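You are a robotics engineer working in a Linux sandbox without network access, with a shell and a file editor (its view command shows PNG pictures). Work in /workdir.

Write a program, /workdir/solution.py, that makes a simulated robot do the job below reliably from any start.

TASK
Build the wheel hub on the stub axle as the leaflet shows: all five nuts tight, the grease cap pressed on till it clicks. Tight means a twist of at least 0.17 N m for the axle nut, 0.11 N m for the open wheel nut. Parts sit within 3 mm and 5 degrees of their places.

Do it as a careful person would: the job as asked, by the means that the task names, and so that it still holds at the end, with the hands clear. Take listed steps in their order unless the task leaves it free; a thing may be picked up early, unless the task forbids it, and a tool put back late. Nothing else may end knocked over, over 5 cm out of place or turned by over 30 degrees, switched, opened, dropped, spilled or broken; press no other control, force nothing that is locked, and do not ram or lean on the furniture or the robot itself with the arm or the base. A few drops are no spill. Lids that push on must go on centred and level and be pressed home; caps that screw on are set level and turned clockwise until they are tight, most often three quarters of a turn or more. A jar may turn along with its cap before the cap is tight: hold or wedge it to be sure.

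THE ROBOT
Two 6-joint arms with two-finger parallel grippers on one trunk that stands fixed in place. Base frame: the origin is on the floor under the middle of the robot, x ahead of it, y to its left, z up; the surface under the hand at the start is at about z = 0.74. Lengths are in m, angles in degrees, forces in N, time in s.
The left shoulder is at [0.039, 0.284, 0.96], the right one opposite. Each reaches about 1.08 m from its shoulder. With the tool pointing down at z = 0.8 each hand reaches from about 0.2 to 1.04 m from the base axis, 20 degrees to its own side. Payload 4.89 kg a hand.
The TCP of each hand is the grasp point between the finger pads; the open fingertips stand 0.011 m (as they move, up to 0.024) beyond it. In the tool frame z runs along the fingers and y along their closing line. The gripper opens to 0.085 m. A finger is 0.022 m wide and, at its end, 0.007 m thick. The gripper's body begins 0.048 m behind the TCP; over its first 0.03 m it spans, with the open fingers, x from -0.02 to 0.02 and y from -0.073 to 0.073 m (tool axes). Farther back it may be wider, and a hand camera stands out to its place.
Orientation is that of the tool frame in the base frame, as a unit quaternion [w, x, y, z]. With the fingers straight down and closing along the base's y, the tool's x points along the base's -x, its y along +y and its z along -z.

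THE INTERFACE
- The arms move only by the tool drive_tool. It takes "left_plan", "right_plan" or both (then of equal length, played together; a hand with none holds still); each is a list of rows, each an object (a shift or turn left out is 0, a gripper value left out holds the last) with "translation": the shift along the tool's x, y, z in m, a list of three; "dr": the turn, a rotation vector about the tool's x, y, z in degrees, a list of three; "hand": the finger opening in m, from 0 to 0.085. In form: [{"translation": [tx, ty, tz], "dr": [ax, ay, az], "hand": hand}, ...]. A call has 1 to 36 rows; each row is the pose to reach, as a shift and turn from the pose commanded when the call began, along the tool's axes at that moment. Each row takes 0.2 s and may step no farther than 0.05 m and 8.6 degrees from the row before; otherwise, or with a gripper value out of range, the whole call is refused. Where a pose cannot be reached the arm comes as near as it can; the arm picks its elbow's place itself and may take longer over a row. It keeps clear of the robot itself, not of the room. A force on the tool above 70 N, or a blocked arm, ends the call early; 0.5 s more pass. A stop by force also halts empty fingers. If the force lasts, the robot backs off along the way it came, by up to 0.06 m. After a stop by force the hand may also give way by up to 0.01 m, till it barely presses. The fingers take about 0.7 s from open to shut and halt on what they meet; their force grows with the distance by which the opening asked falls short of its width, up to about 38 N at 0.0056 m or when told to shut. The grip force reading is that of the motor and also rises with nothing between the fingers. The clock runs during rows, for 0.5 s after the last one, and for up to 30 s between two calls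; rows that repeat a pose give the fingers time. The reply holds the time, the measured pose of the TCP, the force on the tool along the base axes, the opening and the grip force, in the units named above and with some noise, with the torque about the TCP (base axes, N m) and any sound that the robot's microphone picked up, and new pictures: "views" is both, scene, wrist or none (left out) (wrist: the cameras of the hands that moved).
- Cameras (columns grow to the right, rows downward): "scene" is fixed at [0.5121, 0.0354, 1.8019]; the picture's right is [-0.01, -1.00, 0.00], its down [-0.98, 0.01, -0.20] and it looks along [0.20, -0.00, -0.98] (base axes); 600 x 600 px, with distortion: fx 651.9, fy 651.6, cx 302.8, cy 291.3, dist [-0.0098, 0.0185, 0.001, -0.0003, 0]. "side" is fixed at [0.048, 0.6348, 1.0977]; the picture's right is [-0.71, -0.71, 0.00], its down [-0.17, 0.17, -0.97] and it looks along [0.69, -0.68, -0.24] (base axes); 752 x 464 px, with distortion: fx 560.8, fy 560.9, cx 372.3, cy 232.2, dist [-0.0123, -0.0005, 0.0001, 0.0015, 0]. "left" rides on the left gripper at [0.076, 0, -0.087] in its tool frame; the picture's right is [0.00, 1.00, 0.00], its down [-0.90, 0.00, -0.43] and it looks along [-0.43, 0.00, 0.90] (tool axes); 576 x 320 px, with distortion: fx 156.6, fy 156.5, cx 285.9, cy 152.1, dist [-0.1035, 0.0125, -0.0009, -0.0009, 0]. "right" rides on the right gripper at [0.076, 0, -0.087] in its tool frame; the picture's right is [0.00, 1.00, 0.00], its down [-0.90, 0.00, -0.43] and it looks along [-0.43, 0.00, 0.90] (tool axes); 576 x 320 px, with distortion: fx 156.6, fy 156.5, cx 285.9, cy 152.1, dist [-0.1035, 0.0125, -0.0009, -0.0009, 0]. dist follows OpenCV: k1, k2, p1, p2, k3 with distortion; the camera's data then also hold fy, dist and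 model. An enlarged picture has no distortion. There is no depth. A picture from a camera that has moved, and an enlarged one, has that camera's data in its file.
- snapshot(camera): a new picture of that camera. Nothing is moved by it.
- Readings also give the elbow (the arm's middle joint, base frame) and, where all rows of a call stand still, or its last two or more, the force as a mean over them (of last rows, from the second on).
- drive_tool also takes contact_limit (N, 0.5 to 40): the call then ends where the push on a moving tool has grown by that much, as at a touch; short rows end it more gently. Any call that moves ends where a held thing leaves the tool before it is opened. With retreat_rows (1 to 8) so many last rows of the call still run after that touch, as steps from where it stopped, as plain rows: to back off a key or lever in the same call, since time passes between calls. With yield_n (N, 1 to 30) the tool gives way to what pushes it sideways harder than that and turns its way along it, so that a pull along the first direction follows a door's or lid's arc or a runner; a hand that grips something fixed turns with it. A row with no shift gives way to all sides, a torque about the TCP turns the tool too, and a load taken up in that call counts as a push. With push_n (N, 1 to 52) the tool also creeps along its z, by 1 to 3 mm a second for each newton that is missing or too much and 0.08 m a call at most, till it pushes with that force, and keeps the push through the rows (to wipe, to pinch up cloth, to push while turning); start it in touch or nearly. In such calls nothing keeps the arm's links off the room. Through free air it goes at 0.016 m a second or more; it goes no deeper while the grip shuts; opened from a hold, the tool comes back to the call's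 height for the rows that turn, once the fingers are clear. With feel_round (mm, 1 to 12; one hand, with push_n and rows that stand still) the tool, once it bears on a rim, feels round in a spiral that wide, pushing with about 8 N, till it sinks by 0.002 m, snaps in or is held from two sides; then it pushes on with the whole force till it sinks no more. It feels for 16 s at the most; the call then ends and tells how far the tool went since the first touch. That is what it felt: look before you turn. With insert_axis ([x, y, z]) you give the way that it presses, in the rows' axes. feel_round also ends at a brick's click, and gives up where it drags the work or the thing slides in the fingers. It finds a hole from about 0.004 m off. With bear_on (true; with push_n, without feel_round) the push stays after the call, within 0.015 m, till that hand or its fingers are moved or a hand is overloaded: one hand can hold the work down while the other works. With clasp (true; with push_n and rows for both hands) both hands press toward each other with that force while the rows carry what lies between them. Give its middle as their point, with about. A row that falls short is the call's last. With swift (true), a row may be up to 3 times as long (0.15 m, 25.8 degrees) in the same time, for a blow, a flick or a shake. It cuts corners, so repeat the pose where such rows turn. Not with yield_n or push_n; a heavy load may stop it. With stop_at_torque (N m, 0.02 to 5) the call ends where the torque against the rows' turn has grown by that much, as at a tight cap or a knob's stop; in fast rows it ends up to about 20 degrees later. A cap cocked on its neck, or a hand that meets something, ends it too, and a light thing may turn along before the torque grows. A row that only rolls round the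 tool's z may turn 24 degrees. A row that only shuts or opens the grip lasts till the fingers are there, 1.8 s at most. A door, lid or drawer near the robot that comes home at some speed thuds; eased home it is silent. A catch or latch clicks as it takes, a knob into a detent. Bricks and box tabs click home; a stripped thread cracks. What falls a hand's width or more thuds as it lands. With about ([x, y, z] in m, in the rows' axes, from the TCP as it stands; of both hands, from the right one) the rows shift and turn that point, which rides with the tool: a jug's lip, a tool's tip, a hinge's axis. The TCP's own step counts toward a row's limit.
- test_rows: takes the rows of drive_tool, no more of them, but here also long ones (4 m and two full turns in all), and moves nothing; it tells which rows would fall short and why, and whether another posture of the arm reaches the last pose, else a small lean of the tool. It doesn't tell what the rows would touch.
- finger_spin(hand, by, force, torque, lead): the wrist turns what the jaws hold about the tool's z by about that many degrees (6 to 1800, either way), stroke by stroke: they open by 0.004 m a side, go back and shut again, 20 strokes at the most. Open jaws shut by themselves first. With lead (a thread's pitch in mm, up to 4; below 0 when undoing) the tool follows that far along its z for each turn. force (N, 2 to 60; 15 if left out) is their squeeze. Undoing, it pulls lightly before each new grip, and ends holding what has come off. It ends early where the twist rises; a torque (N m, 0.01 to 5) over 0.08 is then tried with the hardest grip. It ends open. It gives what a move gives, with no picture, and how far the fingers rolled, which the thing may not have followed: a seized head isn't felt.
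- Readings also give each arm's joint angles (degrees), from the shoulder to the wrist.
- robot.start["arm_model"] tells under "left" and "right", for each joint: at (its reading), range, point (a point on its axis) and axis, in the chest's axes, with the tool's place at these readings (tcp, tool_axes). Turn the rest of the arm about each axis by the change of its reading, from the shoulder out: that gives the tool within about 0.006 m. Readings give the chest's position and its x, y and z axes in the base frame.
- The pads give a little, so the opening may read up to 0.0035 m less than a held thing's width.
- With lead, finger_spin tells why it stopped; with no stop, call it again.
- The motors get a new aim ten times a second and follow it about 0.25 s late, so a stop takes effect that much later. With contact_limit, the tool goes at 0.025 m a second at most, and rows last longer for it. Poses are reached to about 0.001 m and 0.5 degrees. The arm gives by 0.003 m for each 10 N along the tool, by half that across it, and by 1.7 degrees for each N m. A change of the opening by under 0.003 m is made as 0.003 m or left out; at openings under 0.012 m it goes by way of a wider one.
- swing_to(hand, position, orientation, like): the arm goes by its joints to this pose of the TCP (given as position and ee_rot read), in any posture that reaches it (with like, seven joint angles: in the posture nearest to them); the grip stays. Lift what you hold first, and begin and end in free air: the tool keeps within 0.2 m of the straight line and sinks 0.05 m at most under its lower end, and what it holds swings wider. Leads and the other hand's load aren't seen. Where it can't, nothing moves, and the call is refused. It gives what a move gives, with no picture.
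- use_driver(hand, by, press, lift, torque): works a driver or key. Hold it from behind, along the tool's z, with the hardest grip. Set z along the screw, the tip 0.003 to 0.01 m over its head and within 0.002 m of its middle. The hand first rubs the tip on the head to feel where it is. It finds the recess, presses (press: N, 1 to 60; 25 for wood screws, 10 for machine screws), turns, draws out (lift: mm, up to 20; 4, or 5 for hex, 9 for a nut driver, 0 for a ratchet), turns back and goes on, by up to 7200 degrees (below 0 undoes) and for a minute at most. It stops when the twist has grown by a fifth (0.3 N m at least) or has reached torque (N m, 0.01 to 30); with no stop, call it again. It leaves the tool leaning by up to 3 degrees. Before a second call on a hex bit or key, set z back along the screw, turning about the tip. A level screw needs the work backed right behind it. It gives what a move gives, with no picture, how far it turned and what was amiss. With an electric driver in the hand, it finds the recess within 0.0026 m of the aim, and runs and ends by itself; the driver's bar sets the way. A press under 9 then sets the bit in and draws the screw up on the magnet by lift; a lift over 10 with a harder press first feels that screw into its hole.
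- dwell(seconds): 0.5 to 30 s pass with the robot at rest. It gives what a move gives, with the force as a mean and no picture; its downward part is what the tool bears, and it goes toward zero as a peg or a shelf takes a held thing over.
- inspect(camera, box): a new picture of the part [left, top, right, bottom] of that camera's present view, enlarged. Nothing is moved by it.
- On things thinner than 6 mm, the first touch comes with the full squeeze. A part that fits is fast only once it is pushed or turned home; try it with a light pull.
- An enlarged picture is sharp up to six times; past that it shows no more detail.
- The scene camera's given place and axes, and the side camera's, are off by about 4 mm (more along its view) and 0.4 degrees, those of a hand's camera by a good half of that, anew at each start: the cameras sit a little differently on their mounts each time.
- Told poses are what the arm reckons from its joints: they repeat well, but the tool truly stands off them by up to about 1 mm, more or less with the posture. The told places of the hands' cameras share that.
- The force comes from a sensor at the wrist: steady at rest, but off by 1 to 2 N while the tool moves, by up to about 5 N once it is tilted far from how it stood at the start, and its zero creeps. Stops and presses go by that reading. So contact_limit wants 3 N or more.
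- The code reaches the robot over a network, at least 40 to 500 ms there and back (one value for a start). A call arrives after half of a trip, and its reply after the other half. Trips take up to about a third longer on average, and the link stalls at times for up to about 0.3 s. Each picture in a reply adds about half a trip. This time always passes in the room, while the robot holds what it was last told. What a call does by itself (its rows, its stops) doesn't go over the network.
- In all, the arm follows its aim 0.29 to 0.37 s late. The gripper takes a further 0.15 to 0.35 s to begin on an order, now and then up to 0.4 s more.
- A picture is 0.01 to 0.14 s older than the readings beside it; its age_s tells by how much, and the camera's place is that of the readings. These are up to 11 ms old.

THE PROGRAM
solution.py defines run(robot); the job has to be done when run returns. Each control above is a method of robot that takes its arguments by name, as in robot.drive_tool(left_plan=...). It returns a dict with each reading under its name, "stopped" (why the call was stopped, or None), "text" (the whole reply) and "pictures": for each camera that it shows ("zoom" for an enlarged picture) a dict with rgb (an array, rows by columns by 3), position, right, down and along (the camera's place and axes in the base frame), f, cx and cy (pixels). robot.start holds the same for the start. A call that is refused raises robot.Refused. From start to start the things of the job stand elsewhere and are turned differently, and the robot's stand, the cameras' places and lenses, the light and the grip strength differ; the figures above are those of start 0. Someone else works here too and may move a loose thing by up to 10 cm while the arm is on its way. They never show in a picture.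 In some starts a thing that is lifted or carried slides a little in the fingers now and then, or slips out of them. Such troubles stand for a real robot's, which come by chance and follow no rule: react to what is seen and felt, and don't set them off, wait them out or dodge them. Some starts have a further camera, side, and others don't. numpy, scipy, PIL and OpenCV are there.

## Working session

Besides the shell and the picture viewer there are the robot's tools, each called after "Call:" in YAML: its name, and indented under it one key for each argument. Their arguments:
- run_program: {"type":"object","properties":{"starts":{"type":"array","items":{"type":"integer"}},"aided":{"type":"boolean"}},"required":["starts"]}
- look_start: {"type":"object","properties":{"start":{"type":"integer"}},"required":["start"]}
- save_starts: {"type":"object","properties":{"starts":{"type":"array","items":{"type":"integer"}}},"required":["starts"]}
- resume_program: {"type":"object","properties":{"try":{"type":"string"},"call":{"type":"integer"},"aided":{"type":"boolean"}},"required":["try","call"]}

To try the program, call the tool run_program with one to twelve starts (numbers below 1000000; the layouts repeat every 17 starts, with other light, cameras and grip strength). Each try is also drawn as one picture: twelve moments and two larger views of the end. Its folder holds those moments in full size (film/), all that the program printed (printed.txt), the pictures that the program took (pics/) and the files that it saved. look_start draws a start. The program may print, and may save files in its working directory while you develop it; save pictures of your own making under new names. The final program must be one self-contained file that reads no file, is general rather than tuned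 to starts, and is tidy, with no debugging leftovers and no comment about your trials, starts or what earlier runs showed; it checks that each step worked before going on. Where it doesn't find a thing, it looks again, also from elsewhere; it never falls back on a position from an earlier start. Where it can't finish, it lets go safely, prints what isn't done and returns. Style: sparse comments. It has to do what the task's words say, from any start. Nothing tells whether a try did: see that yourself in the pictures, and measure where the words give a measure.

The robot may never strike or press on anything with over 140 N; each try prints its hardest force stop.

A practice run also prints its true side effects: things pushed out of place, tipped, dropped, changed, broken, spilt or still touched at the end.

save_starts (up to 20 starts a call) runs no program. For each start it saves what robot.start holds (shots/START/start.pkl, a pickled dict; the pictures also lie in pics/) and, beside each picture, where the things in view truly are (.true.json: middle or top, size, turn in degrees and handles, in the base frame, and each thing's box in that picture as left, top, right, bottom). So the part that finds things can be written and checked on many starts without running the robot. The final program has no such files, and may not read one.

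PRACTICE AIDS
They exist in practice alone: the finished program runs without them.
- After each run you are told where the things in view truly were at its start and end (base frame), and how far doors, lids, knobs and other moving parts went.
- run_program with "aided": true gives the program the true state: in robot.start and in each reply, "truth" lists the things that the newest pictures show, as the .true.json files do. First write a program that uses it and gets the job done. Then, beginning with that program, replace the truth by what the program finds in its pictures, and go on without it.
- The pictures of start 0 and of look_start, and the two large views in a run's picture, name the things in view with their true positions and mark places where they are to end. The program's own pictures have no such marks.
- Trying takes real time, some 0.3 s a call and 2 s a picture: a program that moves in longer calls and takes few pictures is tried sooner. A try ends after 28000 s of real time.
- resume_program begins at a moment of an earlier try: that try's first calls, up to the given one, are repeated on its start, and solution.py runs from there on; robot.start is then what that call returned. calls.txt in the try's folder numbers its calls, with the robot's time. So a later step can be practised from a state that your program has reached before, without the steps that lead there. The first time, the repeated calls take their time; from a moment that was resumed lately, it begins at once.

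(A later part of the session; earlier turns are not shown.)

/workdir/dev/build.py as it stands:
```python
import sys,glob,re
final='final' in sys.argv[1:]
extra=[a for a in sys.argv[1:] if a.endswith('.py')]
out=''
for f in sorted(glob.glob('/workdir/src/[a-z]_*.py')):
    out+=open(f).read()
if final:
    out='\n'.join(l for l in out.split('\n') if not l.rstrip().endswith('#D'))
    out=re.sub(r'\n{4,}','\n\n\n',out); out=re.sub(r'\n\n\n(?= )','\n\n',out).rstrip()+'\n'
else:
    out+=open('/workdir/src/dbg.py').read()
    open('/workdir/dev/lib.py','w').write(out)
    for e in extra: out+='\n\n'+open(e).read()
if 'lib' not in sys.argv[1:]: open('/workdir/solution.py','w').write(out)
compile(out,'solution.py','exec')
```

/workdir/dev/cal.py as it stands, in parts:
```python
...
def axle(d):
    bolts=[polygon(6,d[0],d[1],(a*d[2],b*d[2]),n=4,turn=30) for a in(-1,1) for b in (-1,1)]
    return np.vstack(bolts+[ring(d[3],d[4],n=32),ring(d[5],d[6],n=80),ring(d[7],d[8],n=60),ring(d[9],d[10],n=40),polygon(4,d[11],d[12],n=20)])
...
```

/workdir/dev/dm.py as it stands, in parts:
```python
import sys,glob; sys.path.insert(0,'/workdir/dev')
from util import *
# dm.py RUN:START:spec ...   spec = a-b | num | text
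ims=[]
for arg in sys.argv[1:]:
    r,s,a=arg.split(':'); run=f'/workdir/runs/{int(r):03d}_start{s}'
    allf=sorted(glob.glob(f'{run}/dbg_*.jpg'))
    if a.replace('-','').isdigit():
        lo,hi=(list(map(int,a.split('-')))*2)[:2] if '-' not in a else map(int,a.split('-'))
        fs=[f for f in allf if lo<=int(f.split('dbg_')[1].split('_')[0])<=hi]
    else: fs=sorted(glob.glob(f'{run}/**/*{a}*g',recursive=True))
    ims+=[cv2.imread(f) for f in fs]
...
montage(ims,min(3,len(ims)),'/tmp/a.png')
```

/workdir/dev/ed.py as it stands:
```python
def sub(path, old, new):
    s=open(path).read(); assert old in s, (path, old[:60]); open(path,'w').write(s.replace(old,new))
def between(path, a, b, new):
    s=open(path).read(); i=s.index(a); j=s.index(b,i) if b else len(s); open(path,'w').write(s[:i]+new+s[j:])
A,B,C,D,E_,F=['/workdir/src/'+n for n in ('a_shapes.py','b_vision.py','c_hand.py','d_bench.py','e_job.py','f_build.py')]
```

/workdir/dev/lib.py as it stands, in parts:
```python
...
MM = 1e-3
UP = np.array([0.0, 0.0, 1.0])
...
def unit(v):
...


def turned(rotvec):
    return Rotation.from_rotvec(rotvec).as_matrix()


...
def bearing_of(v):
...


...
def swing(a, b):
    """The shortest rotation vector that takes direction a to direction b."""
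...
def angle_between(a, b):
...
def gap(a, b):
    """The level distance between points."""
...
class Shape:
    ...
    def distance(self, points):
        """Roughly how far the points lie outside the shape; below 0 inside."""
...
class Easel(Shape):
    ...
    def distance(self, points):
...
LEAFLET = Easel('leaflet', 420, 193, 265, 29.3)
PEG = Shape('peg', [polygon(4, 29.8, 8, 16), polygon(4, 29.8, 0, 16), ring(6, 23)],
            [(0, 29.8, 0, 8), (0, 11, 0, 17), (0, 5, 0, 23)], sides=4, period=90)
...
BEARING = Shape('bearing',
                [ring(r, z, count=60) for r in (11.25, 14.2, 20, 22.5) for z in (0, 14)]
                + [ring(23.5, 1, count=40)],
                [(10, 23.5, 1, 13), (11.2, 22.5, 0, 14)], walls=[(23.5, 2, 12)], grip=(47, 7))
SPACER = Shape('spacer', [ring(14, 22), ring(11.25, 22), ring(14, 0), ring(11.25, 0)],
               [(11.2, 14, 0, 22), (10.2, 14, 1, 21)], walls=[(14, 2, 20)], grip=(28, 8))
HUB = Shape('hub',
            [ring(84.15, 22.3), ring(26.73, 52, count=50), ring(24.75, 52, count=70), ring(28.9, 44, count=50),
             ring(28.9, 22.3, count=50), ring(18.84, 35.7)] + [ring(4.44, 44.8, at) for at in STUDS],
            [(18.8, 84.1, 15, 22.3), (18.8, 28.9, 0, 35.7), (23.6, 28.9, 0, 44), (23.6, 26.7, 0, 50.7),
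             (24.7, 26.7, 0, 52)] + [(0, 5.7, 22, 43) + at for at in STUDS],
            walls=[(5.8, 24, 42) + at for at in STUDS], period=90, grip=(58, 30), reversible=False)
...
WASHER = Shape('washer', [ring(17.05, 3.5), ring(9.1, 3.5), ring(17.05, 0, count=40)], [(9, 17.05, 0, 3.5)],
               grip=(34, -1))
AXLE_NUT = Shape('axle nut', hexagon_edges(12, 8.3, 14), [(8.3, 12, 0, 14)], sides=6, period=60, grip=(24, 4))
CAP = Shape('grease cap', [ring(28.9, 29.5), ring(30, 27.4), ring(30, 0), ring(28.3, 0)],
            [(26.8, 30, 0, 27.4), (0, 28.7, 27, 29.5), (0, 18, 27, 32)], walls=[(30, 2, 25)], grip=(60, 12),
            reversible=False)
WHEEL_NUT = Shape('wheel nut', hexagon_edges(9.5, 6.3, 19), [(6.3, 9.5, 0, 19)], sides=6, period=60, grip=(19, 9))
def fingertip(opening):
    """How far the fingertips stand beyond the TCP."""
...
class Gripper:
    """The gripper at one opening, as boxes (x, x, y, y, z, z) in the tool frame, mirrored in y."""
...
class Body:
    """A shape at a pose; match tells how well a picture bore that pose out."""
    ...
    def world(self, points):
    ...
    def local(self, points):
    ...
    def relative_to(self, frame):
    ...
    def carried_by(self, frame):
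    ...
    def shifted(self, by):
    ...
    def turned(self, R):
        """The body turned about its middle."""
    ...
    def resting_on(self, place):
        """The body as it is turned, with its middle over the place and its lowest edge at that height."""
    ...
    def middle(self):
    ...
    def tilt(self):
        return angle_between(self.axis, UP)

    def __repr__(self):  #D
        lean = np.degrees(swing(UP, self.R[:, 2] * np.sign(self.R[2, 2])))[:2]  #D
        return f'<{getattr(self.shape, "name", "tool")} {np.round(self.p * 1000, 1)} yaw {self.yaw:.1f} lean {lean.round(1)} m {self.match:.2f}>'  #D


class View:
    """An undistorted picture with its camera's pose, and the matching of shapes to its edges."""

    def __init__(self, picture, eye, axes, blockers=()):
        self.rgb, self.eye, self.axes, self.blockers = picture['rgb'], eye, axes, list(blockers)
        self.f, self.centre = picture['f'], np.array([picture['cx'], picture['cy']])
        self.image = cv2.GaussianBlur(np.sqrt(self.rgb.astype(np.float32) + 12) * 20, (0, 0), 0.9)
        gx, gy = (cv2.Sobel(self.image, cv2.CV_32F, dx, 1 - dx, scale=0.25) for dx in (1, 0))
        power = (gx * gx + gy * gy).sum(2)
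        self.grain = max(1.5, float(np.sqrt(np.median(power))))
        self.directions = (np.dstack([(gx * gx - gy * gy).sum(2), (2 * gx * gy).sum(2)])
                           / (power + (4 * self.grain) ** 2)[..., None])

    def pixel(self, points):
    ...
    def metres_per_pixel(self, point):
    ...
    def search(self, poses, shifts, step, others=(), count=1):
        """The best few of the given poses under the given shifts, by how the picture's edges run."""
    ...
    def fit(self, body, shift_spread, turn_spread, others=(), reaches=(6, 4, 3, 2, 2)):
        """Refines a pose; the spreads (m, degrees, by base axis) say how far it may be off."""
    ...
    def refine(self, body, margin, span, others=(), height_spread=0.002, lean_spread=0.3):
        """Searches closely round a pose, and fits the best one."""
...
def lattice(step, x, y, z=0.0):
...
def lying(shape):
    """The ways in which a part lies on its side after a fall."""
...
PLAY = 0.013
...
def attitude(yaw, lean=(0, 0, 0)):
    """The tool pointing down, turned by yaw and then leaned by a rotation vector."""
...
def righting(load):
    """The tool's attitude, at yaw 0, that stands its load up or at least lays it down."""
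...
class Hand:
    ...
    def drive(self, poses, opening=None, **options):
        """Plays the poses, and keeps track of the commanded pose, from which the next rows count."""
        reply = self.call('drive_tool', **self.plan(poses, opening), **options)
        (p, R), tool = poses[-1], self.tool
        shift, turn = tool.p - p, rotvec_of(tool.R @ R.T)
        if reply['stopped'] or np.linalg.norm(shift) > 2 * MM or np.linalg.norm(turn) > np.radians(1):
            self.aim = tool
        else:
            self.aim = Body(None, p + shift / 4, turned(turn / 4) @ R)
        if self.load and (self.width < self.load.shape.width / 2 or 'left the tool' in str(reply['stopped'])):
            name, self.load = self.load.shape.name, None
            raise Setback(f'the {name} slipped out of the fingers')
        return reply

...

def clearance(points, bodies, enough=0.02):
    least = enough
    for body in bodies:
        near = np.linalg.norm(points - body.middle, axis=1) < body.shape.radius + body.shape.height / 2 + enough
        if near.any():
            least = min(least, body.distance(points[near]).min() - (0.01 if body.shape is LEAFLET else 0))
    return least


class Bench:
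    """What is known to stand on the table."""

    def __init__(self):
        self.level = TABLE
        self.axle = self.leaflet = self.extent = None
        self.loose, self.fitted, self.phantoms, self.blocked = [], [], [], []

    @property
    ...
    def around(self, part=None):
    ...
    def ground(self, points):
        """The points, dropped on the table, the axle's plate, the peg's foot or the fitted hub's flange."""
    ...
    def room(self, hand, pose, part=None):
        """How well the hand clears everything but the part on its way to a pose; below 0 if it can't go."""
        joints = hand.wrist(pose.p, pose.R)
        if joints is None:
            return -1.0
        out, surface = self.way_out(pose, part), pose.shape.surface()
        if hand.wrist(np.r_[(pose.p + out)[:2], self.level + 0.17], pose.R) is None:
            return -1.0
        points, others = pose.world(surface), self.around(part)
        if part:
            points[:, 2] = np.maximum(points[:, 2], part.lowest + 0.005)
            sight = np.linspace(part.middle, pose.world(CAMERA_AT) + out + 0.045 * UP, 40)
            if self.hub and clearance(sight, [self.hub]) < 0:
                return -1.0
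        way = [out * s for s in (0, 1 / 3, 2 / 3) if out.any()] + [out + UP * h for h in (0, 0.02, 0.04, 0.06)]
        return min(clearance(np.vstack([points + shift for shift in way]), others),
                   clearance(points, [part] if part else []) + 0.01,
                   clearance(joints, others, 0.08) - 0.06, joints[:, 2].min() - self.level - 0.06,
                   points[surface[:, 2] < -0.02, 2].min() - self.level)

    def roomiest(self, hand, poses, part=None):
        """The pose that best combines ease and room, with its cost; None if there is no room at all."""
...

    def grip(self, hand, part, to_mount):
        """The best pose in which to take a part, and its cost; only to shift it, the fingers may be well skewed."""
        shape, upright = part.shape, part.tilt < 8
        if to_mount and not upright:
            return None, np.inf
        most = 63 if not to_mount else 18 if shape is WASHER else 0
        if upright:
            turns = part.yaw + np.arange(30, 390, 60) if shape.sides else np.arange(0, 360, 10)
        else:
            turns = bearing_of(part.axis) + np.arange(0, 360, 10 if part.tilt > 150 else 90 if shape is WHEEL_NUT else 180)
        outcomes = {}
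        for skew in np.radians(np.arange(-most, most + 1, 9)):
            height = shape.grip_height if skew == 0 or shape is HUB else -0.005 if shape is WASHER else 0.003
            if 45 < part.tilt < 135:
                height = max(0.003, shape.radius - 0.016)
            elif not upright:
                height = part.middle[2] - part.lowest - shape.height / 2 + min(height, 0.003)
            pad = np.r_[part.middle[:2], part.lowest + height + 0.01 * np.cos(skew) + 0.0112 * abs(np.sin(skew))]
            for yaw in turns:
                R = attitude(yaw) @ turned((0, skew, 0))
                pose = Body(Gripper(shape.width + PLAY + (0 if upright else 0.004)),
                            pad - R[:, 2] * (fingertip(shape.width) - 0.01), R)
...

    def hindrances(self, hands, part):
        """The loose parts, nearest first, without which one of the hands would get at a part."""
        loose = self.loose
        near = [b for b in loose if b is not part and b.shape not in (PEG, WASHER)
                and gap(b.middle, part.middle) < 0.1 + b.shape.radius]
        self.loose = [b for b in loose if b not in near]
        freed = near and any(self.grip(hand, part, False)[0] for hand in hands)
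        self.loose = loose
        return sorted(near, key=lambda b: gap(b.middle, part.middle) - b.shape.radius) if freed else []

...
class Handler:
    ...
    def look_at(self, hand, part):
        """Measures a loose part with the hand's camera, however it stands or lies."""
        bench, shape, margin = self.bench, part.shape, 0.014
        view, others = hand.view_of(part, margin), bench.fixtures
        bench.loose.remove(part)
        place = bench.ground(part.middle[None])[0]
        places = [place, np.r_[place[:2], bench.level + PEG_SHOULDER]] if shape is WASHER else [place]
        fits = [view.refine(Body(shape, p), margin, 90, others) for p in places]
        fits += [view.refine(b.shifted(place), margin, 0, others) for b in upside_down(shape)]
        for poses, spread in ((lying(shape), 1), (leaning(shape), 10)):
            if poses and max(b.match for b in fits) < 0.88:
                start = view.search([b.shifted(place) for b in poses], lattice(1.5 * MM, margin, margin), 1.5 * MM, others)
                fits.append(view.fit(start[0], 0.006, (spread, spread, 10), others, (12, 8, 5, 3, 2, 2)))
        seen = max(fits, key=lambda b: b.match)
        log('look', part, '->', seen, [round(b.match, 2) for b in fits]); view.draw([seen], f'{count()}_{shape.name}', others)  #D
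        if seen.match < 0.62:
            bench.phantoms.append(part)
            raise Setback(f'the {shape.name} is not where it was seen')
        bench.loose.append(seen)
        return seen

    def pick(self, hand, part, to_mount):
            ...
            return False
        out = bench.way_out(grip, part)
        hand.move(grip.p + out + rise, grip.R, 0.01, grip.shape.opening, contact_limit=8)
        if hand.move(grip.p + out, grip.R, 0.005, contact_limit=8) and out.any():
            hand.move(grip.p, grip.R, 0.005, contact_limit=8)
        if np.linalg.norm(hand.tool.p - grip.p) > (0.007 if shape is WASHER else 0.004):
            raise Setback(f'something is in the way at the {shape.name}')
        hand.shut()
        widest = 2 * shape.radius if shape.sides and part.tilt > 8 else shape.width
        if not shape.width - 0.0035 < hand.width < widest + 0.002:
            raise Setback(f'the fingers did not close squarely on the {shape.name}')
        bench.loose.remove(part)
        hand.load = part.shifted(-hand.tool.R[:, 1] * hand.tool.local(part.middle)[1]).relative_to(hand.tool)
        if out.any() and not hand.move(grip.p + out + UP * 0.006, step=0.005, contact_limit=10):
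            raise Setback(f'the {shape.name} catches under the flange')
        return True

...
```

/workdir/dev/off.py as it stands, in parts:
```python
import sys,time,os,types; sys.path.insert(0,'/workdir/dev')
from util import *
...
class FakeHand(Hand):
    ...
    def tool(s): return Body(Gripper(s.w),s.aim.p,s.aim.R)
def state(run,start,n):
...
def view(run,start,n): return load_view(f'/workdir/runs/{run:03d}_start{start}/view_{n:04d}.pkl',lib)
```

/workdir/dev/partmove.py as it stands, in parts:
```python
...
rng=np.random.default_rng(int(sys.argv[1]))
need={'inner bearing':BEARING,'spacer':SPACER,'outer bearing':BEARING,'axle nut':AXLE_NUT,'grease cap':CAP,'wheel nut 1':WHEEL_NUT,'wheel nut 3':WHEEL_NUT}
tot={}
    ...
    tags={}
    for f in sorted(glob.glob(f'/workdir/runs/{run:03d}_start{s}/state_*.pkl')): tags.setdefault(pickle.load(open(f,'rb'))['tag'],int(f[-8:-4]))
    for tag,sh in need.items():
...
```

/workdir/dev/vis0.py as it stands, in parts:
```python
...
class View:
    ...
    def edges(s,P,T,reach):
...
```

```bash
cd /workdir; cat dev/mkres.py; cat > /tmp/e1.py <<'EOF'
import sys; sys.path.insert(0,'/workdir/dev')
from ed import *
sub(A,'''        return angle_between(self.axis, UP)
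''','''        return angle_between(self.axis, UP)

    @property
    def lies(self):
        return 45 < self.tilt < 135

    @property
    def narrowest(self):
        """The least width at which level fingers can hold the body."""
        return min(self.shape.width, self.shape.height) if self.lies else self.shape.width

    def span(self, across):
        return self.shape.width if self.shape is HUB else np.ptp(self.world(self.shape.edges[:, :3]) @ across)

    def squared(self, across):
        """The body as fingers that close along that line will turn it: its side or its ends to the pads."""
        along = self.axis @ across
        axis = across * np.sign(along) if abs(along) > 0.72 else unit(self.axis - along * across)
        return self.turned(turned(swing(self.axis, axis)))
''')
sub(C,"if self.load and (self.width < self.load.shape.width / 2 or 'left the tool' in str(reply['stopped'])):",
      "if self.load and (self.width < 0.002 or 'left the tool' in str(reply['stopped'])):")
between(D,'def clearance(','class Bench','''def clearance(points, bodies, enough=0.02, radius=0.0):
    """How far balls round the points are from the bodies; room to the leaflet, whose place is less sure, counts half."""
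    least = enough
    for body in bodies:
        reach = body.shape.radius + body.shape.height / 2 + radius + 2 * enough
        near = np.linalg.norm(points - body.middle, axis=1) < reach
        if near.any():
            least = min(least, (body.distance(points[near]).min() - radius) / (2 if body.shape is LEAFLET else 1))
    return least


def square_yaws(part):
    """The tool's yaws at which the pads lie flat on a part."""
    if part.tilt < 8:
        return part.yaw + np.arange(30, 390, 60) if part.shape.sides else np.arange(0, 360, 10)
    return bearing_of(part.axis) + np.arange(0, 360, 10 if part.tilt > 150 else 90 if part.lies else 180)


def grips(part, turns, most_skew, offsets=(0,)):
    """Poses in which to take a part, grouped by the tilt that it will still have when it is set down."""
    shape, upright, groups = part.shape, part.tilt < 8, {}
    for skew in np.radians(np.arange(-most_skew, most_skew + 1, 9)):
        height = shape.grip_height if skew == 0 or shape is HUB else -0.005 if shape is WASHER else 0.003
        if part.lies:
            height = max(0.003, shape.radius - 0.016)
        elif not upright:
            height = part.middle[2] - part.lowest - shape.height / 2 + min(height, 0.003)
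        pad = np.r_[part.middle[:2], part.lowest + height + 0.01 * np.cos(skew) + 0.0112 * abs(np.sin(skew))]
        for yaw in turns:
            R = attitude(yaw) @ turned((0, skew, 0))
            pose = Body(Gripper(part.span(R[:, 1]) + PLAY + (0 if upright else 0.002)),
                        pad - R[:, 2] * (fingertip(part.narrowest) - 0.01), R)
            load = part.squared(R[:, 1]).relative_to(pose)
            tilt = load.carried_by(Body(None, np.zeros(3), righting(load))).tilt
            groups.setdefault(10 * round(tilt / 10), []).extend(pose.shifted(np.cross(R[:, 1], UP) * s) for s in offsets)
    return sorted(groups.items())


''')
sub(D,"clearance(joints, others, 0.08) - 0.06, joints[:, 2].min() - self.level - 0.06,","clearance(joints, others, radius=0.06), joints[:, 2].min() - self.level - 0.06,")
between(D,'    def grip(self','    def hindrances','''    def grip(self, hand, part, to_mount):
        """The best pose in which to take a part, and its cost; only to shift it, the fingers may be well askew."""
        if to_mount:
            kinds = [(square_yaws(part), 18 if part.shape is WASHER else 0)] if part.tilt < 8 else []
        else:
            kinds = [(square_yaws(part), 63), (np.arange(0, 360, 15), 63, (-0.005, 0, 0.005))]
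        for rank, kind in enumerate(kinds):
            for tilt, poses in grips(part, *kind):
                pose, cost = self.roomiest(hand, poses, part)
                if pose:
                    return pose, cost + tilt + 200 * rank
        return None, np.inf

''')
sub(E_,'''        widest = 2 * shape.radius if shape.sides and part.tilt > 8 else shape.width
        if not shape.width - 0.0035 < hand.width < widest + 0.002:
''','''        if not part.narrowest - 0.0035 < hand.width < grip.shape.opening - PLAY + 0.002:
''')
sub(E_,'''        hand.load = part.shifted(-hand.tool.R[:, 1] * hand.tool.local(part.middle)[1]).relative_to(hand.tool)
''','''        tool, across = hand.tool, hand.tool.R[:, 1]
        hand.load = part.squared(across).shifted(-across * tool.local(part.middle)[1]).relative_to(tool)
''')
EOF
python3 /tmp/e1.py; python3 dev/build.py lib; cat > /tmp/w2.py <<'EOF'
import sys; sys.path.insert(0,'/workdir/dev')
from off import *
for run,start,n,shape in ((26,106,572,WHEEL_NUT),(26,108,75,SPACER)):
    B=state(run,start,n); b=B.bench
    part=[x for x in b.loose if x.shape is shape][0]
    for h in B.hands:
        t=time.time(); g,c=b.grip(h,part,False); print(h.side,g,c,g and (g.room,g.shape.opening),round(time.time()-t,2))
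EOF
python3 /tmp/w2.py
```

```text
import sys
run,start,st,step=sys.argv[1:5]
d=f'/workdir/runs/{int(run):03d}_start{start}'
open('/workdir/dev/x_res.py','w').write(f'''
def hook(B, steps):
    import glob
    load_state(B, '{d}/state_{int(st):04d}.pkl')
    for h in B.hands:
        if h.width > 0.07 or h.load and abs(h.width - h.load.shape.width) > 0.005: h.load = None
    n = sorted(glob.glob('{d}/view_*s0.pkl'))[0][:-5]
    for f in sorted(glob.glob(n + '*.pkl'), key=lambda f: int(f[len(n):-4]))[1:]:
        s = pickle.load(open(f, 'rb'))
        B.first_tiles.append(dict(rgb=cv2.imdecode(s['rgb'], 1), f=s['f'], cx=s['cx'], cy=s['cy'], position=s['eye'] + B.scene_error, right=s['axes'][:, 0], down=s['axes'][:, 1], along=s['axes'][:, 2]))
    B.bench.extent = np.minimum(B.bench.extent[0], B.bench.axle.p[:2] + WORKPLACE[0]), np.maximum(B.bench.extent[1], B.bench.axle.p[:2] + WORKPLACE[1])
    k = [s[0] for s in steps].index('{step}')
    pre = [('survey', lambda again: (B.let_go(), B.survey()))] if {len(sys.argv) > 5 and 'survey' in sys.argv[5:]} else []
    return pre + steps[k:k + {next((a for a in sys.argv[5:] if a.isdigit()), 99)}]
''')
left <tool [831.3 -38.1 767.6] yaw -159.8 lean [ 3.1 -8.4] m 0.00> 124.12967992761801 (np.float64(0.002622647633727295), np.float64(0.034000090772198996)) 0.12
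right <tool [833.4 -37.3 766.2] yaw -159.8 lean [ 0. -0.] m 0.00> 112.54261294112173 (np.float64(0.0031722945330059996), np.float64(0.034000090772198996)) 0.1
left <tool [931.9 188.3 767.7] yaw 171.2 lean [-1.4 -8.9] m 0.00> 99.23571232066294 (np.float64(0.016999848710760598), np.float64(0.037001889380108)) 0.03
right None inf None 0.38
```

```bash
cd /workdir; cat > dev/dropcover.py <<'EOF'
import sys; sys.path.insert(0,'/workdir/dev')
from off import *
lib.log=lambda *a:None
rng=np.random.default_rng(int(sys.argv[1]))
need={'inner bearing':BEARING,'spacer':SPACER,'outer bearing':BEARING,'axle nut':AXLE_NUT,'grease cap':CAP,'wheel nut 1':WHEEL_NUT,'wheel nut 3':WHEEL_NUT}
tot={}; bad=[]
for run,s in [(22,s) for s in range(75,87)]+[(23,s) for s in range(87,92)]:
    tags={}
    for f in sorted(glob.glob(f'/workdir/runs/{run:03d}_start{s}/state_*.pkl')): tags.setdefault(pickle.load(open(f,'rb'))['tag'],int(f[-8:-4]))
    for tag,sh in need.items():
        for k in range(8):
            B=state(run,s,tags[tag]); b=B.bench
            ps=[x for x in b.loose if x.shape is sh]; part=ps[rng.integers(len(ps))]
            f=max(0,rng.uniform(-0.6,1))
            p=part.p+f*(b.axle.p-part.p)+np.r_[rng.normal(0,0.06,2),0]
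            if p[0]<b.axle.p[0]-0.23: continue
            p=b.ground(np.r_[p[:2],0][None])[0]
            L=lying(sh); new=L[rng.integers(len(L))] if sh in (SPACER,WHEEL_NUT,AXLE_NUT) and rng.random()<0.7 else part
            new=new.resting_on(p); part.p,part.R=new.p,new.R
            if min(clearance(part.world(sh.edges[:,:3]),[x]) for x in b.around(part))<-0.0005: continue
            if b.grip(B.left,part,True)[0]: r='.'
            elif (c:=min(b.grip(h,part,False)[1] for h in B.hands))<200: r='s'
            elif c<np.inf: r='r'
            elif any(b.grip(h,t,False)[0] for t in b.hindrances(B.hands,part) for h in B.hands): r='h'
            else:
                r='G'; print(s,tag,'lies' if part.lies else 'up',(part.middle*1000).round(),'R',round(gap(part.middle,b.axle.p)*1000),'bear',round(bearing_of(part.middle-b.axle.p)),'base',round(min(gap(part.p,h.base) for h in B.hands)*1000),'leaflet',round(b.leaflet.distance(part.middle[None])[0]*1000),'peg',[round(gap(x.p,part.p)*1000) for x in b.loose if x.shape is PEG],flush=True)
                bad.append((run,s,tags[tag],[x is part for x in b.loose].index(True),part.p,part.R))
            tot[r]=tot.get(r,0)+1
print(tot); pickle.dump(bad,open(f'/tmp/bad{sys.argv[1]}.pkl','wb'))
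EOF
(OMP_NUM_THREADS=1 timeout 3000 python3 dev/dropcover.py 1 > /tmp/dc1.txt 2>&1 &  OMP_NUM_THREADS=1 timeout 3000 python3 dev/partmove.py 1 > /tmp/pm1.txt 2>&1; wait); cat /tmp/dc1.txt /tmp/pm1.txt
```

```text
76 axle nut up [797. 200. 755.] R 56 bear -115 base 770 leaflet 264 peg [338]
76 wheel nut 1 lies [777. 278. 757.] R 51 bear 147 base 740 leaflet 275 peg [402]
76 wheel nut 1 lies [1037.   50.  747.] R 294 bear -43 base 1051 leaflet 45 peg [398]
76 wheel nut 1 up [853. 202. 757.] R 58 bear -56 base 823 leaflet 208 peg [364]
76 wheel nut 3 lies [1034.  127.  747.] R 246 bear -30 base 1026 leaflet 39 peg [436]
76 wheel nut 3 lies [1026.   78.  747.] R 268 bear -40 base 1016 leaflet 52 peg [394]
77 axle nut up [685.  66. 756.] R 49 bear -136 base 718 leaflet 286 peg [221]
78 grease cap up [793. 232. 755.] R 74 bear -14 base 757 leaflet 172 peg [427]
78 wheel nut 1 up [761. 279. 759.] R 50 bear 36 base 715 leaflet 204 peg [454]
78 wheel nut 3 lies [777. 279. 759.] R 63 bear 27 base 740 leaflet 188 peg [459]
79 spacer lies [1106. -137.  754.] R 412 bear -35 base 1087 leaflet 135 peg [474]
79 axle nut lies [820. 104. 762.] R 50 bear 5 base 829 leaflet 214 peg [416]
79 wheel nut 3 up [820.  87. 759.] R 52 bear -14 base 830 leaflet 216 peg [404]
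80 wheel nut 3 lies [859. 222. 748.] R 90 bear 15 base 827 leaflet 157 peg [309]
82 axle nut lies [845. 192. 752.] R 85 bear 29 base 815 leaflet 121 peg [407]
84 outer bearing up [768. 104. 756.] R 53 bear 175 base 775 leaflet 290 peg [302]
84 axle nut lies [865. 114. 761.] R 46 bear 17 base 862 leaflet 193 peg [322]
84 wheel nut 3 up [847.  49. 758.] R 57 bear -63 base 870 leaflet 208 peg [261]
84 wheel nut 3 lies [815.  58. 758.] R 42 bear -98 base 846 leaflet 241 peg [256]
84 wheel nut 3 up [903.  58. 749.] R 92 bear -27 base 917 leaflet 153 peg [293]
85 axle nut up [690.  50. 756.] R 59 bear -122 base 731 leaflet 257 peg [267]
85 wheel nut 3 up [771.  96. 758.] R 51 bear -4 base 782 leaflet 165 peg [328]
86 wheel nut 3 up [826.  58. 759.] R 42 bear -82 base 848 leaflet 225 peg [334]
87 outer bearing up [858. 156. 746.] R 88 bear 5 base 841 leaflet 180 peg [284]
87 wheel nut 3 up [851. 104. 749.] R 92 bear -29 base 852 leaflet 177 peg [236]
88 outer bearing up [668. 180. 755.] R 56 bear -160 base 654 leaflet 262 peg [368]
88 grease cap up [798. 165. 754.] R 84 bear -24 base 780 leaflet 133 peg [358]
88 wheel nut 1 lies [772. 191. 758.] R 51 bear -9 base 757 leaflet 165 peg [378]
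88 wheel nut 1 lies [711. 240. 758.] R 41 bear 104 base 669 leaflet 236 peg [419]
89 axle nut lies [625. 118. 761.] R 50 bear 159 base 646 leaflet 226 peg [405]
90 outer bearing up [743.  91. 756.] R 63 bear -69 base 758 leaflet 238 peg [275]
90 axle nut lies [762. 123. 761.] R 49 bear -33 base 756 leaflet 220 peg [308]
90 grease cap up [776. 122. 765.] R 62 bear -27 base 776 leaflet 206 peg [319]
91 axle nut up [842.  93. 756.] R 60 bear -69 base 847 leaflet 225 peg [313]
91 wheel nut 1 up [779. 159. 759.] R 42 bear 167 base 765 leaflet 293 peg [346]
91 wheel nut 3 up [894. 146. 749.] R 73 bear -3 base 877 leaflet 178 peg [385]
91 wheel nut 3 lies [1040.   42.  749.] R 244 bear -26 base 1049 leaflet 23 peg [414]
{'.': 220, 's': 466, 'G': 37, 'r': 24}
76 wheel nut 3 [1033.  112.] R 253 bear -33 base 1020 leaflet 42 peg [425]
87 axle nut [865. 126.] R 97 bear -14 base 857 leaflet 168 peg [262]
91 wheel nut 1 [1038.   64.] R 233 bear -21 base 1041 leaflet 26 peg [432]
{'s': 371, '.': 389, 'G': 3}
```

```bash
cd /workdir; sed -n '49,53p' runs/026_start108/calls.txt | cut -c1-150; sed -n '547,551p' runs/026_start106/calls.txt | cut -c1-150; python3 dev/mkres.py 26 108 51 "spacer" survey 1; python3 dev/build.py dev/x_res.py
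```

```text
49 89.3 s drive_tool
50 90.4 s drive_tool
51 92.3 s drive_tool
52 93.8 s drive_tool
53 95.7 s drive_tool
547 1591.5 s drive_tool
548 1594.3 s drive_tool
549 1600.4 s drive_tool
550 1602.0 s drive_tool
551 1603.2 s drive_tool
```

Call:
resume_program:
  try: "026_start108"
  call: 51

```text
start 108: the program ran to its end; ended at 229 s after 68 calls; force stops 0; side effects: none; picture: runs/027_start108/film.png
truly, at the start (base frame, m): sealed bearing middle [0.668, 0.014, 0.747], turned 1.0 degrees; sealed bearing middle [0.785, -0.069, 0.747], turned -174.0 degrees; spacer tube middle [0.935, 0.234, 0.751], turned -112.0 degrees; wheel hub middle [0.728, 0.318, 0.766], turned -158.0 degrees; thrust washer middle [0.676, -0.171, 0.759], turned -70.0 degrees; axle nut middle [0.847, -0.026, 0.747], turned -108.0 degrees; grease cap middle [0.919, -0.1, 0.756], turned 97.0 degrees; open wheel nut middle [0.985, 0.041, 0.749], turned 129.0 degrees; open wheel nut middle [0.88, 0.038, 0.749], turned -22.0 degrees; open wheel nut middle [0.92, 0.011, 0.749], turned 15.0 degrees; open wheel nut middle [0.701, 0.153, 0.749], turned -168.0 degrees; washer peg middle [0.676, -0.171, 0.751], turned -70.0 degrees
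truly, at the end (base frame, m):
```

```bash
cd /workdir; grep -v "^    stock\|large" runs/027_start108/log.txt | cut -c1-210
```

```text
    ===== survey
[1] 94.5 L drive_ n1 h30  [933.1 233.9 837.7] yaw -9.6 [-1.8 -8.9] F [-0.   0.8  0.1] T [-0.11 -0.01 -0.03] w 29.9 g 0.0 
[2] 96.3 L drive_ n5   [933.2 233.9 889.9] yaw -9.6 [-1.8 -8.9] F [-0.1  0.9  0.2] T [-0.11 -0.02 -0.02] w 29.9 g 0.1 
[3] 100.9 L drive_ n19 h85  [ 320.7  550.7 1000.6] yaw -0.1 [ 0.1 -0.1] F [0.  0.4 0.1] T [-0.03  0.    0.  ] w 85.1 g 0.1 
    ===== spacer
    grip <tool [931.9 188.2 767.7] yaw 171.3 lean [-1.4 -8.9] m 0.00> room 17.0
[21] 128.0 L drive_ n19 h37  [931.6 187.6 889.2] yaw -8.9 [-1.2 -8.6] F [-0.4  0.9  0.1] T [-0.11 -0.07 -0.02] w 36.8 g 0.1 
[22] 131.6 L drive_ n14  {'contact_limit': 8} [932.4 188.4 825.2] yaw -8.9 [-1.2 -8.6] F [-0.3  1.   0.8] T [-0.11 -0.04  0.  ] w 36.8 g 0.1 
    look <spacer [932.4 177.  753.2] yaw 82.0 lean [-89.   13.6] m 0.99> -> <spacer [931.8 176.7 750.2] yaw -99.4 lean [ 88.6 -15.2] m 0.68> [0.23, 0.68, 0.24]
[24] 133.2 L drive_ n2 h37 {'contact_limit': 8} [931.5 188.1 823.2] yaw -9.7 [-1.5 -8.7] F [-0.1  0.5  0.5] T [-0.06 -0.01  0.  ] w 36.8 g 0.1 
[25] 136.6 L drive_ n13  {'contact_limit': 8} [931.6 188.2 764.6] yaw -9.7 [-1.5 -8.7] F [-0.2  0.8  0.4] T [-0.11 -0.02 -0.01] w 36.8 g 0.1 
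[26] 138.2 L drive_ n1 h0  [931.7 188.4 765.3] yaw -9.7 [-1.6 -8.9] F [0.2 1.3 1.7] T [-0.09 -0.02 -0.02] w 22.1 g 35.1 
[27] 139.2 L drive_ n1   [931.6 188.4 765.3] yaw -9.7 [-1.6 -8.9] F [0.7 1.6 2.8] T [-0.08 -0.01 -0.02] w 22.1 g 35.9 
[28] 141.2 L drive_ n6   [931.  188.1 838.4] yaw -9.7 [-1.5 -8.7] F [ 0.2  1.  -0.3] T [-0.12  0.02 -0.03] w 22.1 g 35.7 
[29] 142.8 L drive_ n4   [916.5 289.1 838.3] yaw -0.3 [-0.1  0. ] F [ 0.2  0.6 -0.4] T [-0.07  0.03 -0.01] w 22.1 g 35.2 
[30] 145.2 L drive_ n8  {'contact_limit': 8} [916.4 289.  803.2] yaw 0.2 [-0.1 -0. ] F [ 0.2  0.7 -0.2] T [-0.08  0.02  0.  ] w 22.1 g 36.2 
[31] 148.3 L drive_ n13  {'contact_limit': 5} [917.1 288.9 765.1] yaw 0.2 [-0.1 -0. ] F [0.1 0.5 1.2] T [-0.06 -0.04 -0.01] w 22.1 g 35.6 stopped in row 12 (left hand): CONTACT
[32] 149.9 L drive_ n1 h35  [917.  288.9 765.1] yaw 0.2 [-0.1 -0. ] F [-0.   0.5  1. ] T [-0.08 -0.02 -0.01] w 35.7 g 0.0 
    grip <tool [916.8 297.1 768.2] yaw 90.2 lean [-36.   -0.1] m 0.00> room 17.0
[33] 153.0 L drive_ n10   [916.6 288.3 888.3] yaw 0.2 [-0.1 -0. ] F [0.  0.  0.2] T [ 0.    0.   -0.01] w 35.7 g 0.1 
[34] 157.2 L drive_ n17 h43  [916.2 296.7 890.4] yaw -89.9 [-35.9  -0.5] F [-0.1  0.5  1.1] T [ 0.02 -0.02  0.  ] w 43.7 g 0.0 
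[35] 160.8 L drive_ n14  {'contact_limit': 8} [916.3 296.6 826.1] yaw -89.9 [-35.8  -0.4] F [-0.1  0.8  1.9] T [0.07 0.   0.01] w 43.7 g 0.1 
    look <spacer [916.9 277.9 753.3] yaw -179.0 lean [89.9  0.4] m 0.68> -> <spacer [919.9 276.9 754. ] yaw -90.2 lean [89.9 -0.3] m 0.90> [0.32, 0.9]
[37] 162.3 L drive_ n2 h43 {'contact_limit': 8} [919.3 296.  827.2] yaw -90.3 [-36.2   0.4] F [-0.1  0.7  1.4] T [ 0.04  0.   -0.02] w 43.7 g 0.0 
[38] 165.7 L drive_ n13  {'contact_limit': 8} [919.6 296.3 769. ] yaw -90.3 [-36.2   0.2] F [0.3 0.6 1.6] T [ 0.05  0.04 -0.03] w 43.7 g 0.1 
[39] 167.3 L drive_ n1 h0  [919.6 296.4 769. ] yaw -90.1 [-36.    0.3] F [0.3 0.8 1.8] T [ 0.05  0.   -0.02] w 27.6 g 36.1 
[40] 168.4 L drive_ n1   [919.6 296.4 769. ] yaw -90.1 [-36.    0.3] F [0.4 1.  2.2] T [ 0.04  0.01 -0.03] w 27.6 g 35.8 
[41] 170.4 L drive_ n6   [919.8 296.  838.6] yaw -90.3 [-36.    0.5] F [0.3 0.9 0.7] T [-0.02  0.02 -0.04] w 27.6 g 35.7 
[42] 176.8 L drive_ n28   [913.5 318.3 832.6] yaw 100.0 [-53.2  -9.4] F [0.4 0.7 2. ] T [ 0.21  0.05 -0.07] w 27.6 g 35.9 
[43] 179.4 L drive_ n9  {'contact_limit': 8} [913.8 318.3 793.7] yaw 100.0 [-53.2  -9.4] F [0.4 0.9 2.3] T [ 0.23  0.07 -0.08] w 27.6 g 35.9 
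[44] 182.2 L drive_ n13  {'contact_limit': 5} [913.9 318.1 762.8] yaw 100.1 [-53.1  -9.5] F [0.9 0.7 3.2] T [ 0.22  0.1  -0.07] w 27.6 g 35.1 stopped in row 11 (left hand): CONTACT
[45] 183.6 L drive_ n1 h41  [913.9 318.1 762.8] yaw 100.1 [-53.1  -9.5] F [0.6 0.8 2.9] T [ 0.21  0.1  -0.09] w 40.5 g 0.0 
    grip <tool [916.5 303.3 770.9] yaw 180.0 lean [ 0. -0.] m 0.00> room 16.3
[46] 186.4 L drive_ n10   [914.  318.1 887.7] yaw 100.1 [-53.1  -9.5] F [0.3 0.7 2.1] T [ 0.16  0.05 -0.08] w 40.5 g 0.0 
[47] 191.4 L drive_ n21 h41  [916.7 303.1 888.1] yaw -0.3 [0.1 0.2] F [0.  0.4 0.1] T [-0.04  0.01  0.  ] w 40.5 g 0.1 
[48] 195.2 L drive_ n15  {'contact_limit': 8} [916.7 303.1 819.8] yaw -0.2 [0.  0.2] F [0.3 0.5 0.5] T [-0.06  0.05  0.01] w 40.5 g 0.0 
    look <spacer [916.5 303.3 739.2] yaw -80.1 lean [ 0. -0.] m 0.90> -> <spacer [917.6 303.2 739.4] yaw 0.0 lean [-0.1 -0. ] m 0.93> [0.93]
[50] 196.6 L drive_ n2 h41 {'contact_limit': 8} [917.5 303.6 819.5] yaw -0.2 [0.  0.1] F [0.2 0.4 0.5] T [-0.05  0.04  0.  ] w 40.5 g 0.1 
[51] 199.6 L drive_ n11  {'contact_limit': 8} [917.6 303.3 770.9] yaw -0.2 [0.  0.2] F [-0.2  0.8  0.2] T [-0.1  -0.04  0.01] w 40.5 g 0.0 
[52] 201.2 L drive_ n1 h0  [918.  303.5 771.4] yaw -0.2 [-0.  -0.2] F [-0.1  0.6  0.6] T [-0.09 -0.01  0.03] w 28.1 g 36.1 
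[53] 202.2 L drive_ n1   [917.9 303.5 771.4] yaw -0.2 [-0.  -0.2] F [-0.2  0.8  0.4] T [-0.07 -0.02  0.03] w 28.1 g 35.7 
[54] 205.0 L drive_ n10   [917.1 302.8 896.6] yaw -0.2 [-0.  -0.2] F [ 0.   0.3 -0.7] T [-0.01 -0.01  0.02] w 28.1 g 36.0 
[55] 207.0 L drive_ n6   [821.  149.  895.8] yaw -10.6 [-0.  -0.5] F [ 0.3  0.8 -0.6] T [-0.09  0.04  0.  ] w 28.1 g 36.4 
    load <spacer [ 0.4 -0.  32. ] yaw 179.8 lean [-0.   0.2] m 0.93> -> <spacer [ 0.1 -0.  32. ] yaw 179.8 lean [0.  0.2] m 0.93>
[57] 208.6 L drive_ n3  {'contact_limit': 8} [821.  149.2 888. ] yaw -10.6 [-0.  -0.5] F [0.  0.5 0.3] T [-0.07  0.    0.02] w 28.1 g 36.0 
[58] 210.2 L drive_ n4  {'contact_limit': 8} [820.2 148.6 883.9] yaw -10.6 [-0.  -0.5] F [0.2 0.5 0.1] T [-0.06  0.03  0.01] w 28.1 g 35.6 
[59] 217.0 L drive_ n30  {'contact_limit': 6} [821.1 149.6 825.6] yaw -10.6 [-0.2 -0.4] F [0.  0.5 0.1] T [-0.06  0.    0.01] w 28.1 g 35.4 
[60] 218.6 L drive_ n4  {'contact_limit': 6} [821.1 149.6 825.6] yaw -10.6 [-0.2 -0.4] F [0.3 0.5 1.2] T [-0.07  0.    0.02] w 28.1 g 35.6 stopped in row 4 (left hand): CONTACT
    lowered <spacer [821.3 149.5 793.6] yaw -10.3 lean [-0.1 -0.2] m 0.93> off [0.5  0.53] lowest 54.3
[61] 219.9 L drive_ n1 h41  [821.1 149.6 825.7] yaw -10.6 [-0.2 -0.4] F [0.1 0.6 0.5] T [-0.05 -0.02  0.01] w 40.7 g 0.0 
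[62] 222.1 L drive_ n7   [820.1 148.9 904.5] yaw -10.6 [-0.2 -0.4] F [-0.2  0.3 -0.1] T [-0.03 -0.04 -0.02] w 40.7 g 0.0 
[63] 224.0 L drive_ n2 h85  [820.2 149.2 904.7] yaw -10.6 [-0.  -0.3] F [0.5 0.5 0.2] T [-0.05  0.06 -0.01] w 85.1 g 0.0 
    spindle <spacer [820.5 149.3 793.8] yaw 44.9 lean [-0.1 -0. ] m 0.97> off [-0.22  0.26  0.56]
[65] 228.7 L drive_ n18 h85  [320.1 549.6 999.7] yaw -0.1 [-0.2 -0.1] F [0.5 0.2 0.2] T [ 0.    0.07 -0.01] w 85.1 g 0.0 
```

```bash
cd /workdir; python3 dev/dm.py 27:108:spacer; ls runs/027_start108/
```

```text
calls.txt
dbg_0023_spacer.jpg
dbg_0036_spacer.jpg
dbg_0049_spacer.jpg
dbg_0056_load.jpg
dbg_0064_on.jpg
film
film.png
log.txt
pics
printed.txt
solution.py
state_0000.pkl
state_0020.pkl
view_0020s0.pkl
view_0020s1.pkl
view_0020s10.pkl
view_0020s11.pkl
view_0020s12.pkl
view_0020s13.pkl
view_0020s14.pkl
view_0020s15.pkl
view_0020s16.pkl
view_0020s2.pkl
view_0020s3.pkl
view_0020s4.pkl
view_0020s5.pkl
view_0020s6.pkl
view_0020s7.pkl
view_0020s8.pkl
view_0020s9.pkl
view_0023.pkl
view_0036.pkl
view_0049.pkl
view_0056.pkl
view_0064.pkl
```

View /tmp/a.png

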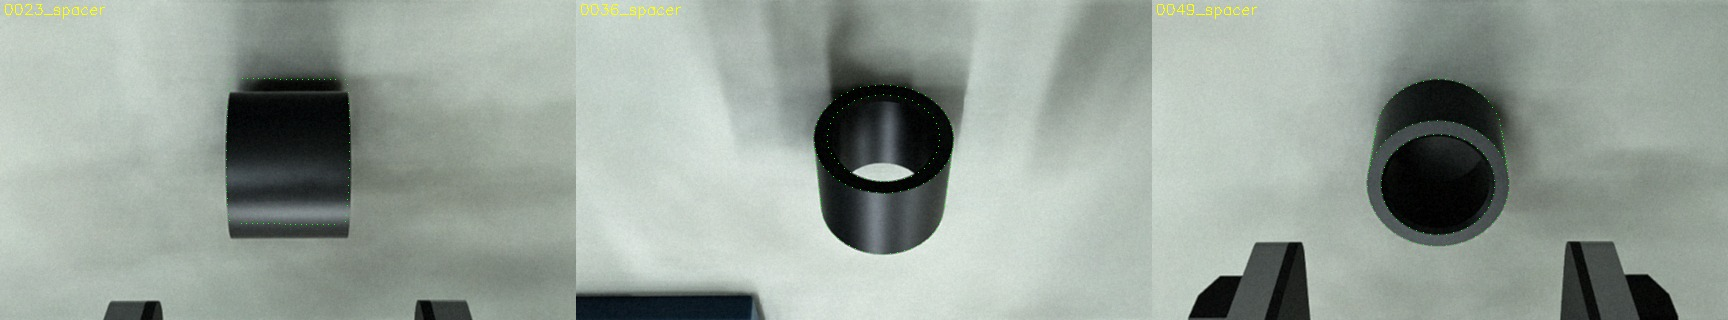

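```bash
cd /workdir; cat > /tmp/w3.py <<'EOF'
import sys; sys.path.insert(0,'/workdir/dev')
from off import *
B=state(27,108,20); b=B.bench
part=[x for x in b.loose if x.shape is SPACER][0]
v=view(27,108,23); others=b.fixtures; margin=0.014
place=b.ground(part.middle[None])[0]
print('mpp',v.metres_per_pixel(part.p))
st=v.search([x.shifted(place) for x in lying(SPACER)],lattice(1.5*MM,margin,margin),1.5*MM,others)[0]
print('start',st,st.middle*1000)
f=v.fit(st,0.006,(1,1,10),others,(12,8,5,3,2,2)); print(f,f.middle*1000)
f2=v.fit(st,(0.006,0.006,0.001),(1,1,10),others,(12,8,5,3,2,2)); print('stiff z',f2,f2.middle*1000)
for g in (f,f2):
    g=g.resting_on(np.r_[g.middle[:2],place[2]])
    s2=v.search([g],lattice(0.6*MM,0.006,0.006),0.6*MM,others)[0]; print('s2',s2,s2.middle*1000)
    f3=v.fit(s2,0.003,(1,1,10),others); print(f3,f3.middle*1000)
EOF
python3 /tmp/w3.py
```

```text
mpp 0.00019142090314203903
start <spacer [929.2 177.1 753.2] yaw 80.0 lean [-88.6  15.6] m 0.37> [931.07 187.91 753.21]
<spacer [931.8 176.7 750.2] yaw -99.4 lean [ 88.6 -15.2] m 0.68> [933.65 187.57 750.16]
stiff z <spacer [930.5 177.1 753.2] yaw -99.3 lean [ 88.7 -14.7] m 0.62> [932.24 188.   753.14]
s2 <spacer [933.  176.7 753.3] yaw -99.4 lean [ 88.6 -15.2] m 0.66> [934.85 187.57 753.24]
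<spacer [932.7 176.8 753.7] yaw -98.7 lean [ 88.7 -14. ] m 0.99> [934.38 187.67 753.69]
s2 <spacer [932.9 176.5 753.2] yaw -99.3 lean [ 88.7 -14.7] m 0.63> [934.64 187.4  753.22]
<spacer [932.7 176.8 753.7] yaw -98.8 lean [ 88.8 -13.9] m 0.99> [934.38 187.68 753.69]
```

```bash
cd /workdir; cat > /tmp/e2.py <<'EOF'
import sys; sys.path.insert(0,'/workdir/dev')
from ed import *
sub(E_,'''                start = view.search([b.shifted(place) for b in poses], lattice(1.5 * MM, margin, margin), 1.5 * MM, others)
                fits.append(view.fit(start[0], 0.006, (spread, spread, 10), others, (12, 8, 5, 3, 2, 2)))
''','''                step = 1.5 * MM
                start = view.search([b.shifted(place) for b in poses], lattice(step, margin, margin), step, others)[0]
                rough = view.fit(start, 0.006, (spread, spread, 10), others, (12, 8, 5, 3, 2, 2))
                rested = rough.resting_on(np.r_[rough.middle[:2], place[2]])
                fits += [rough, view.refine(rested, 0.006, 0, others, lean_spread=spread)]
''')
EOF
python3 /tmp/e2.py; python3 dev/mkres.py 26 106 549 "wheel nut 4" survey; python3 dev/build.py dev/x_res.py
```

```text
(no output)
```

Call:
resume_program:
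  try: "026_start106"
  call: 549

```text
start 106: the program ran to its end; ended at 1935 s after 111 calls; force stops 0; side effects: none; picture: runs/028_start106/film.png
truly, at the start (base frame, m): sealed bearing middle [0.784, 0.072, 0.747], turned 154.0 degrees; sealed bearing middle [0.781, -0.136, 0.747], turned 26.0 degrees; spacer tube middle [0.696, -0.314, 0.751], turned 90.0 degrees; wheel hub middle [0.641, 0.377, 0.766], turned -52.0 degrees; thrust washer middle [0.565, -0.291, 0.759], turned -68.0 degrees; axle nut middle [0.76, -0.295, 0.747], turned -22.0 degrees; grease cap middle [0.562, -0.035, 0.756], turned 156.0 degrees; open wheel nut middle [0.849, -0.203, 0.749], turned 78.0 degrees; open wheel nut middle [0.694, -0.053, 0.749], turned -48.0 degrees; open wheel nut middle [0.771, -0.008, 0.749], turned -51.0 degrees; open wheel nut middle [0.949, -0.223, 0.749], turned -37.0 degrees; washer peg middle [0.565, -0.291, 0.751], turned -68.0 degrees
truly, at the end (base frame, m): sealed bearing middle [0.67, 0.1, 0.787], turned 176.0 degrees; sealed bearing middle [0.67, 0.1, 0.823], turned 46.0 degrees; spacer tube middle [0.67, 0.1, 0.805], turned 115.0 degrees; wheel hub middle [0.67, 0.1, 0.806], turned -90.0 degrees; thrust washer middle [0.67, 0.1, 0.832], turned -17.0 degrees; axle nut middle [0.67, 0.1, 0.84], turned -76.0 degrees; grease cap middle [0.67, 0.1, 0.84], turned 169.0 degrees; open wheel nut middle [0.621, 0.15, 0.813], turned -134.0 degrees; open wheel nut middle [0.621, 0.051, 0.813], turned 77.0 degrees; open wheel nut middle [0.72, 0.15, 0.813], turned 16.0 degrees; open wheel nut middle [0.72, 0.051, 0.813], turned -75.0 degrees; washer peg middle [0.565, -0.291, 0.751], turned -68.0 degrees
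setback: the wheel nut slipped out of the fingers
```

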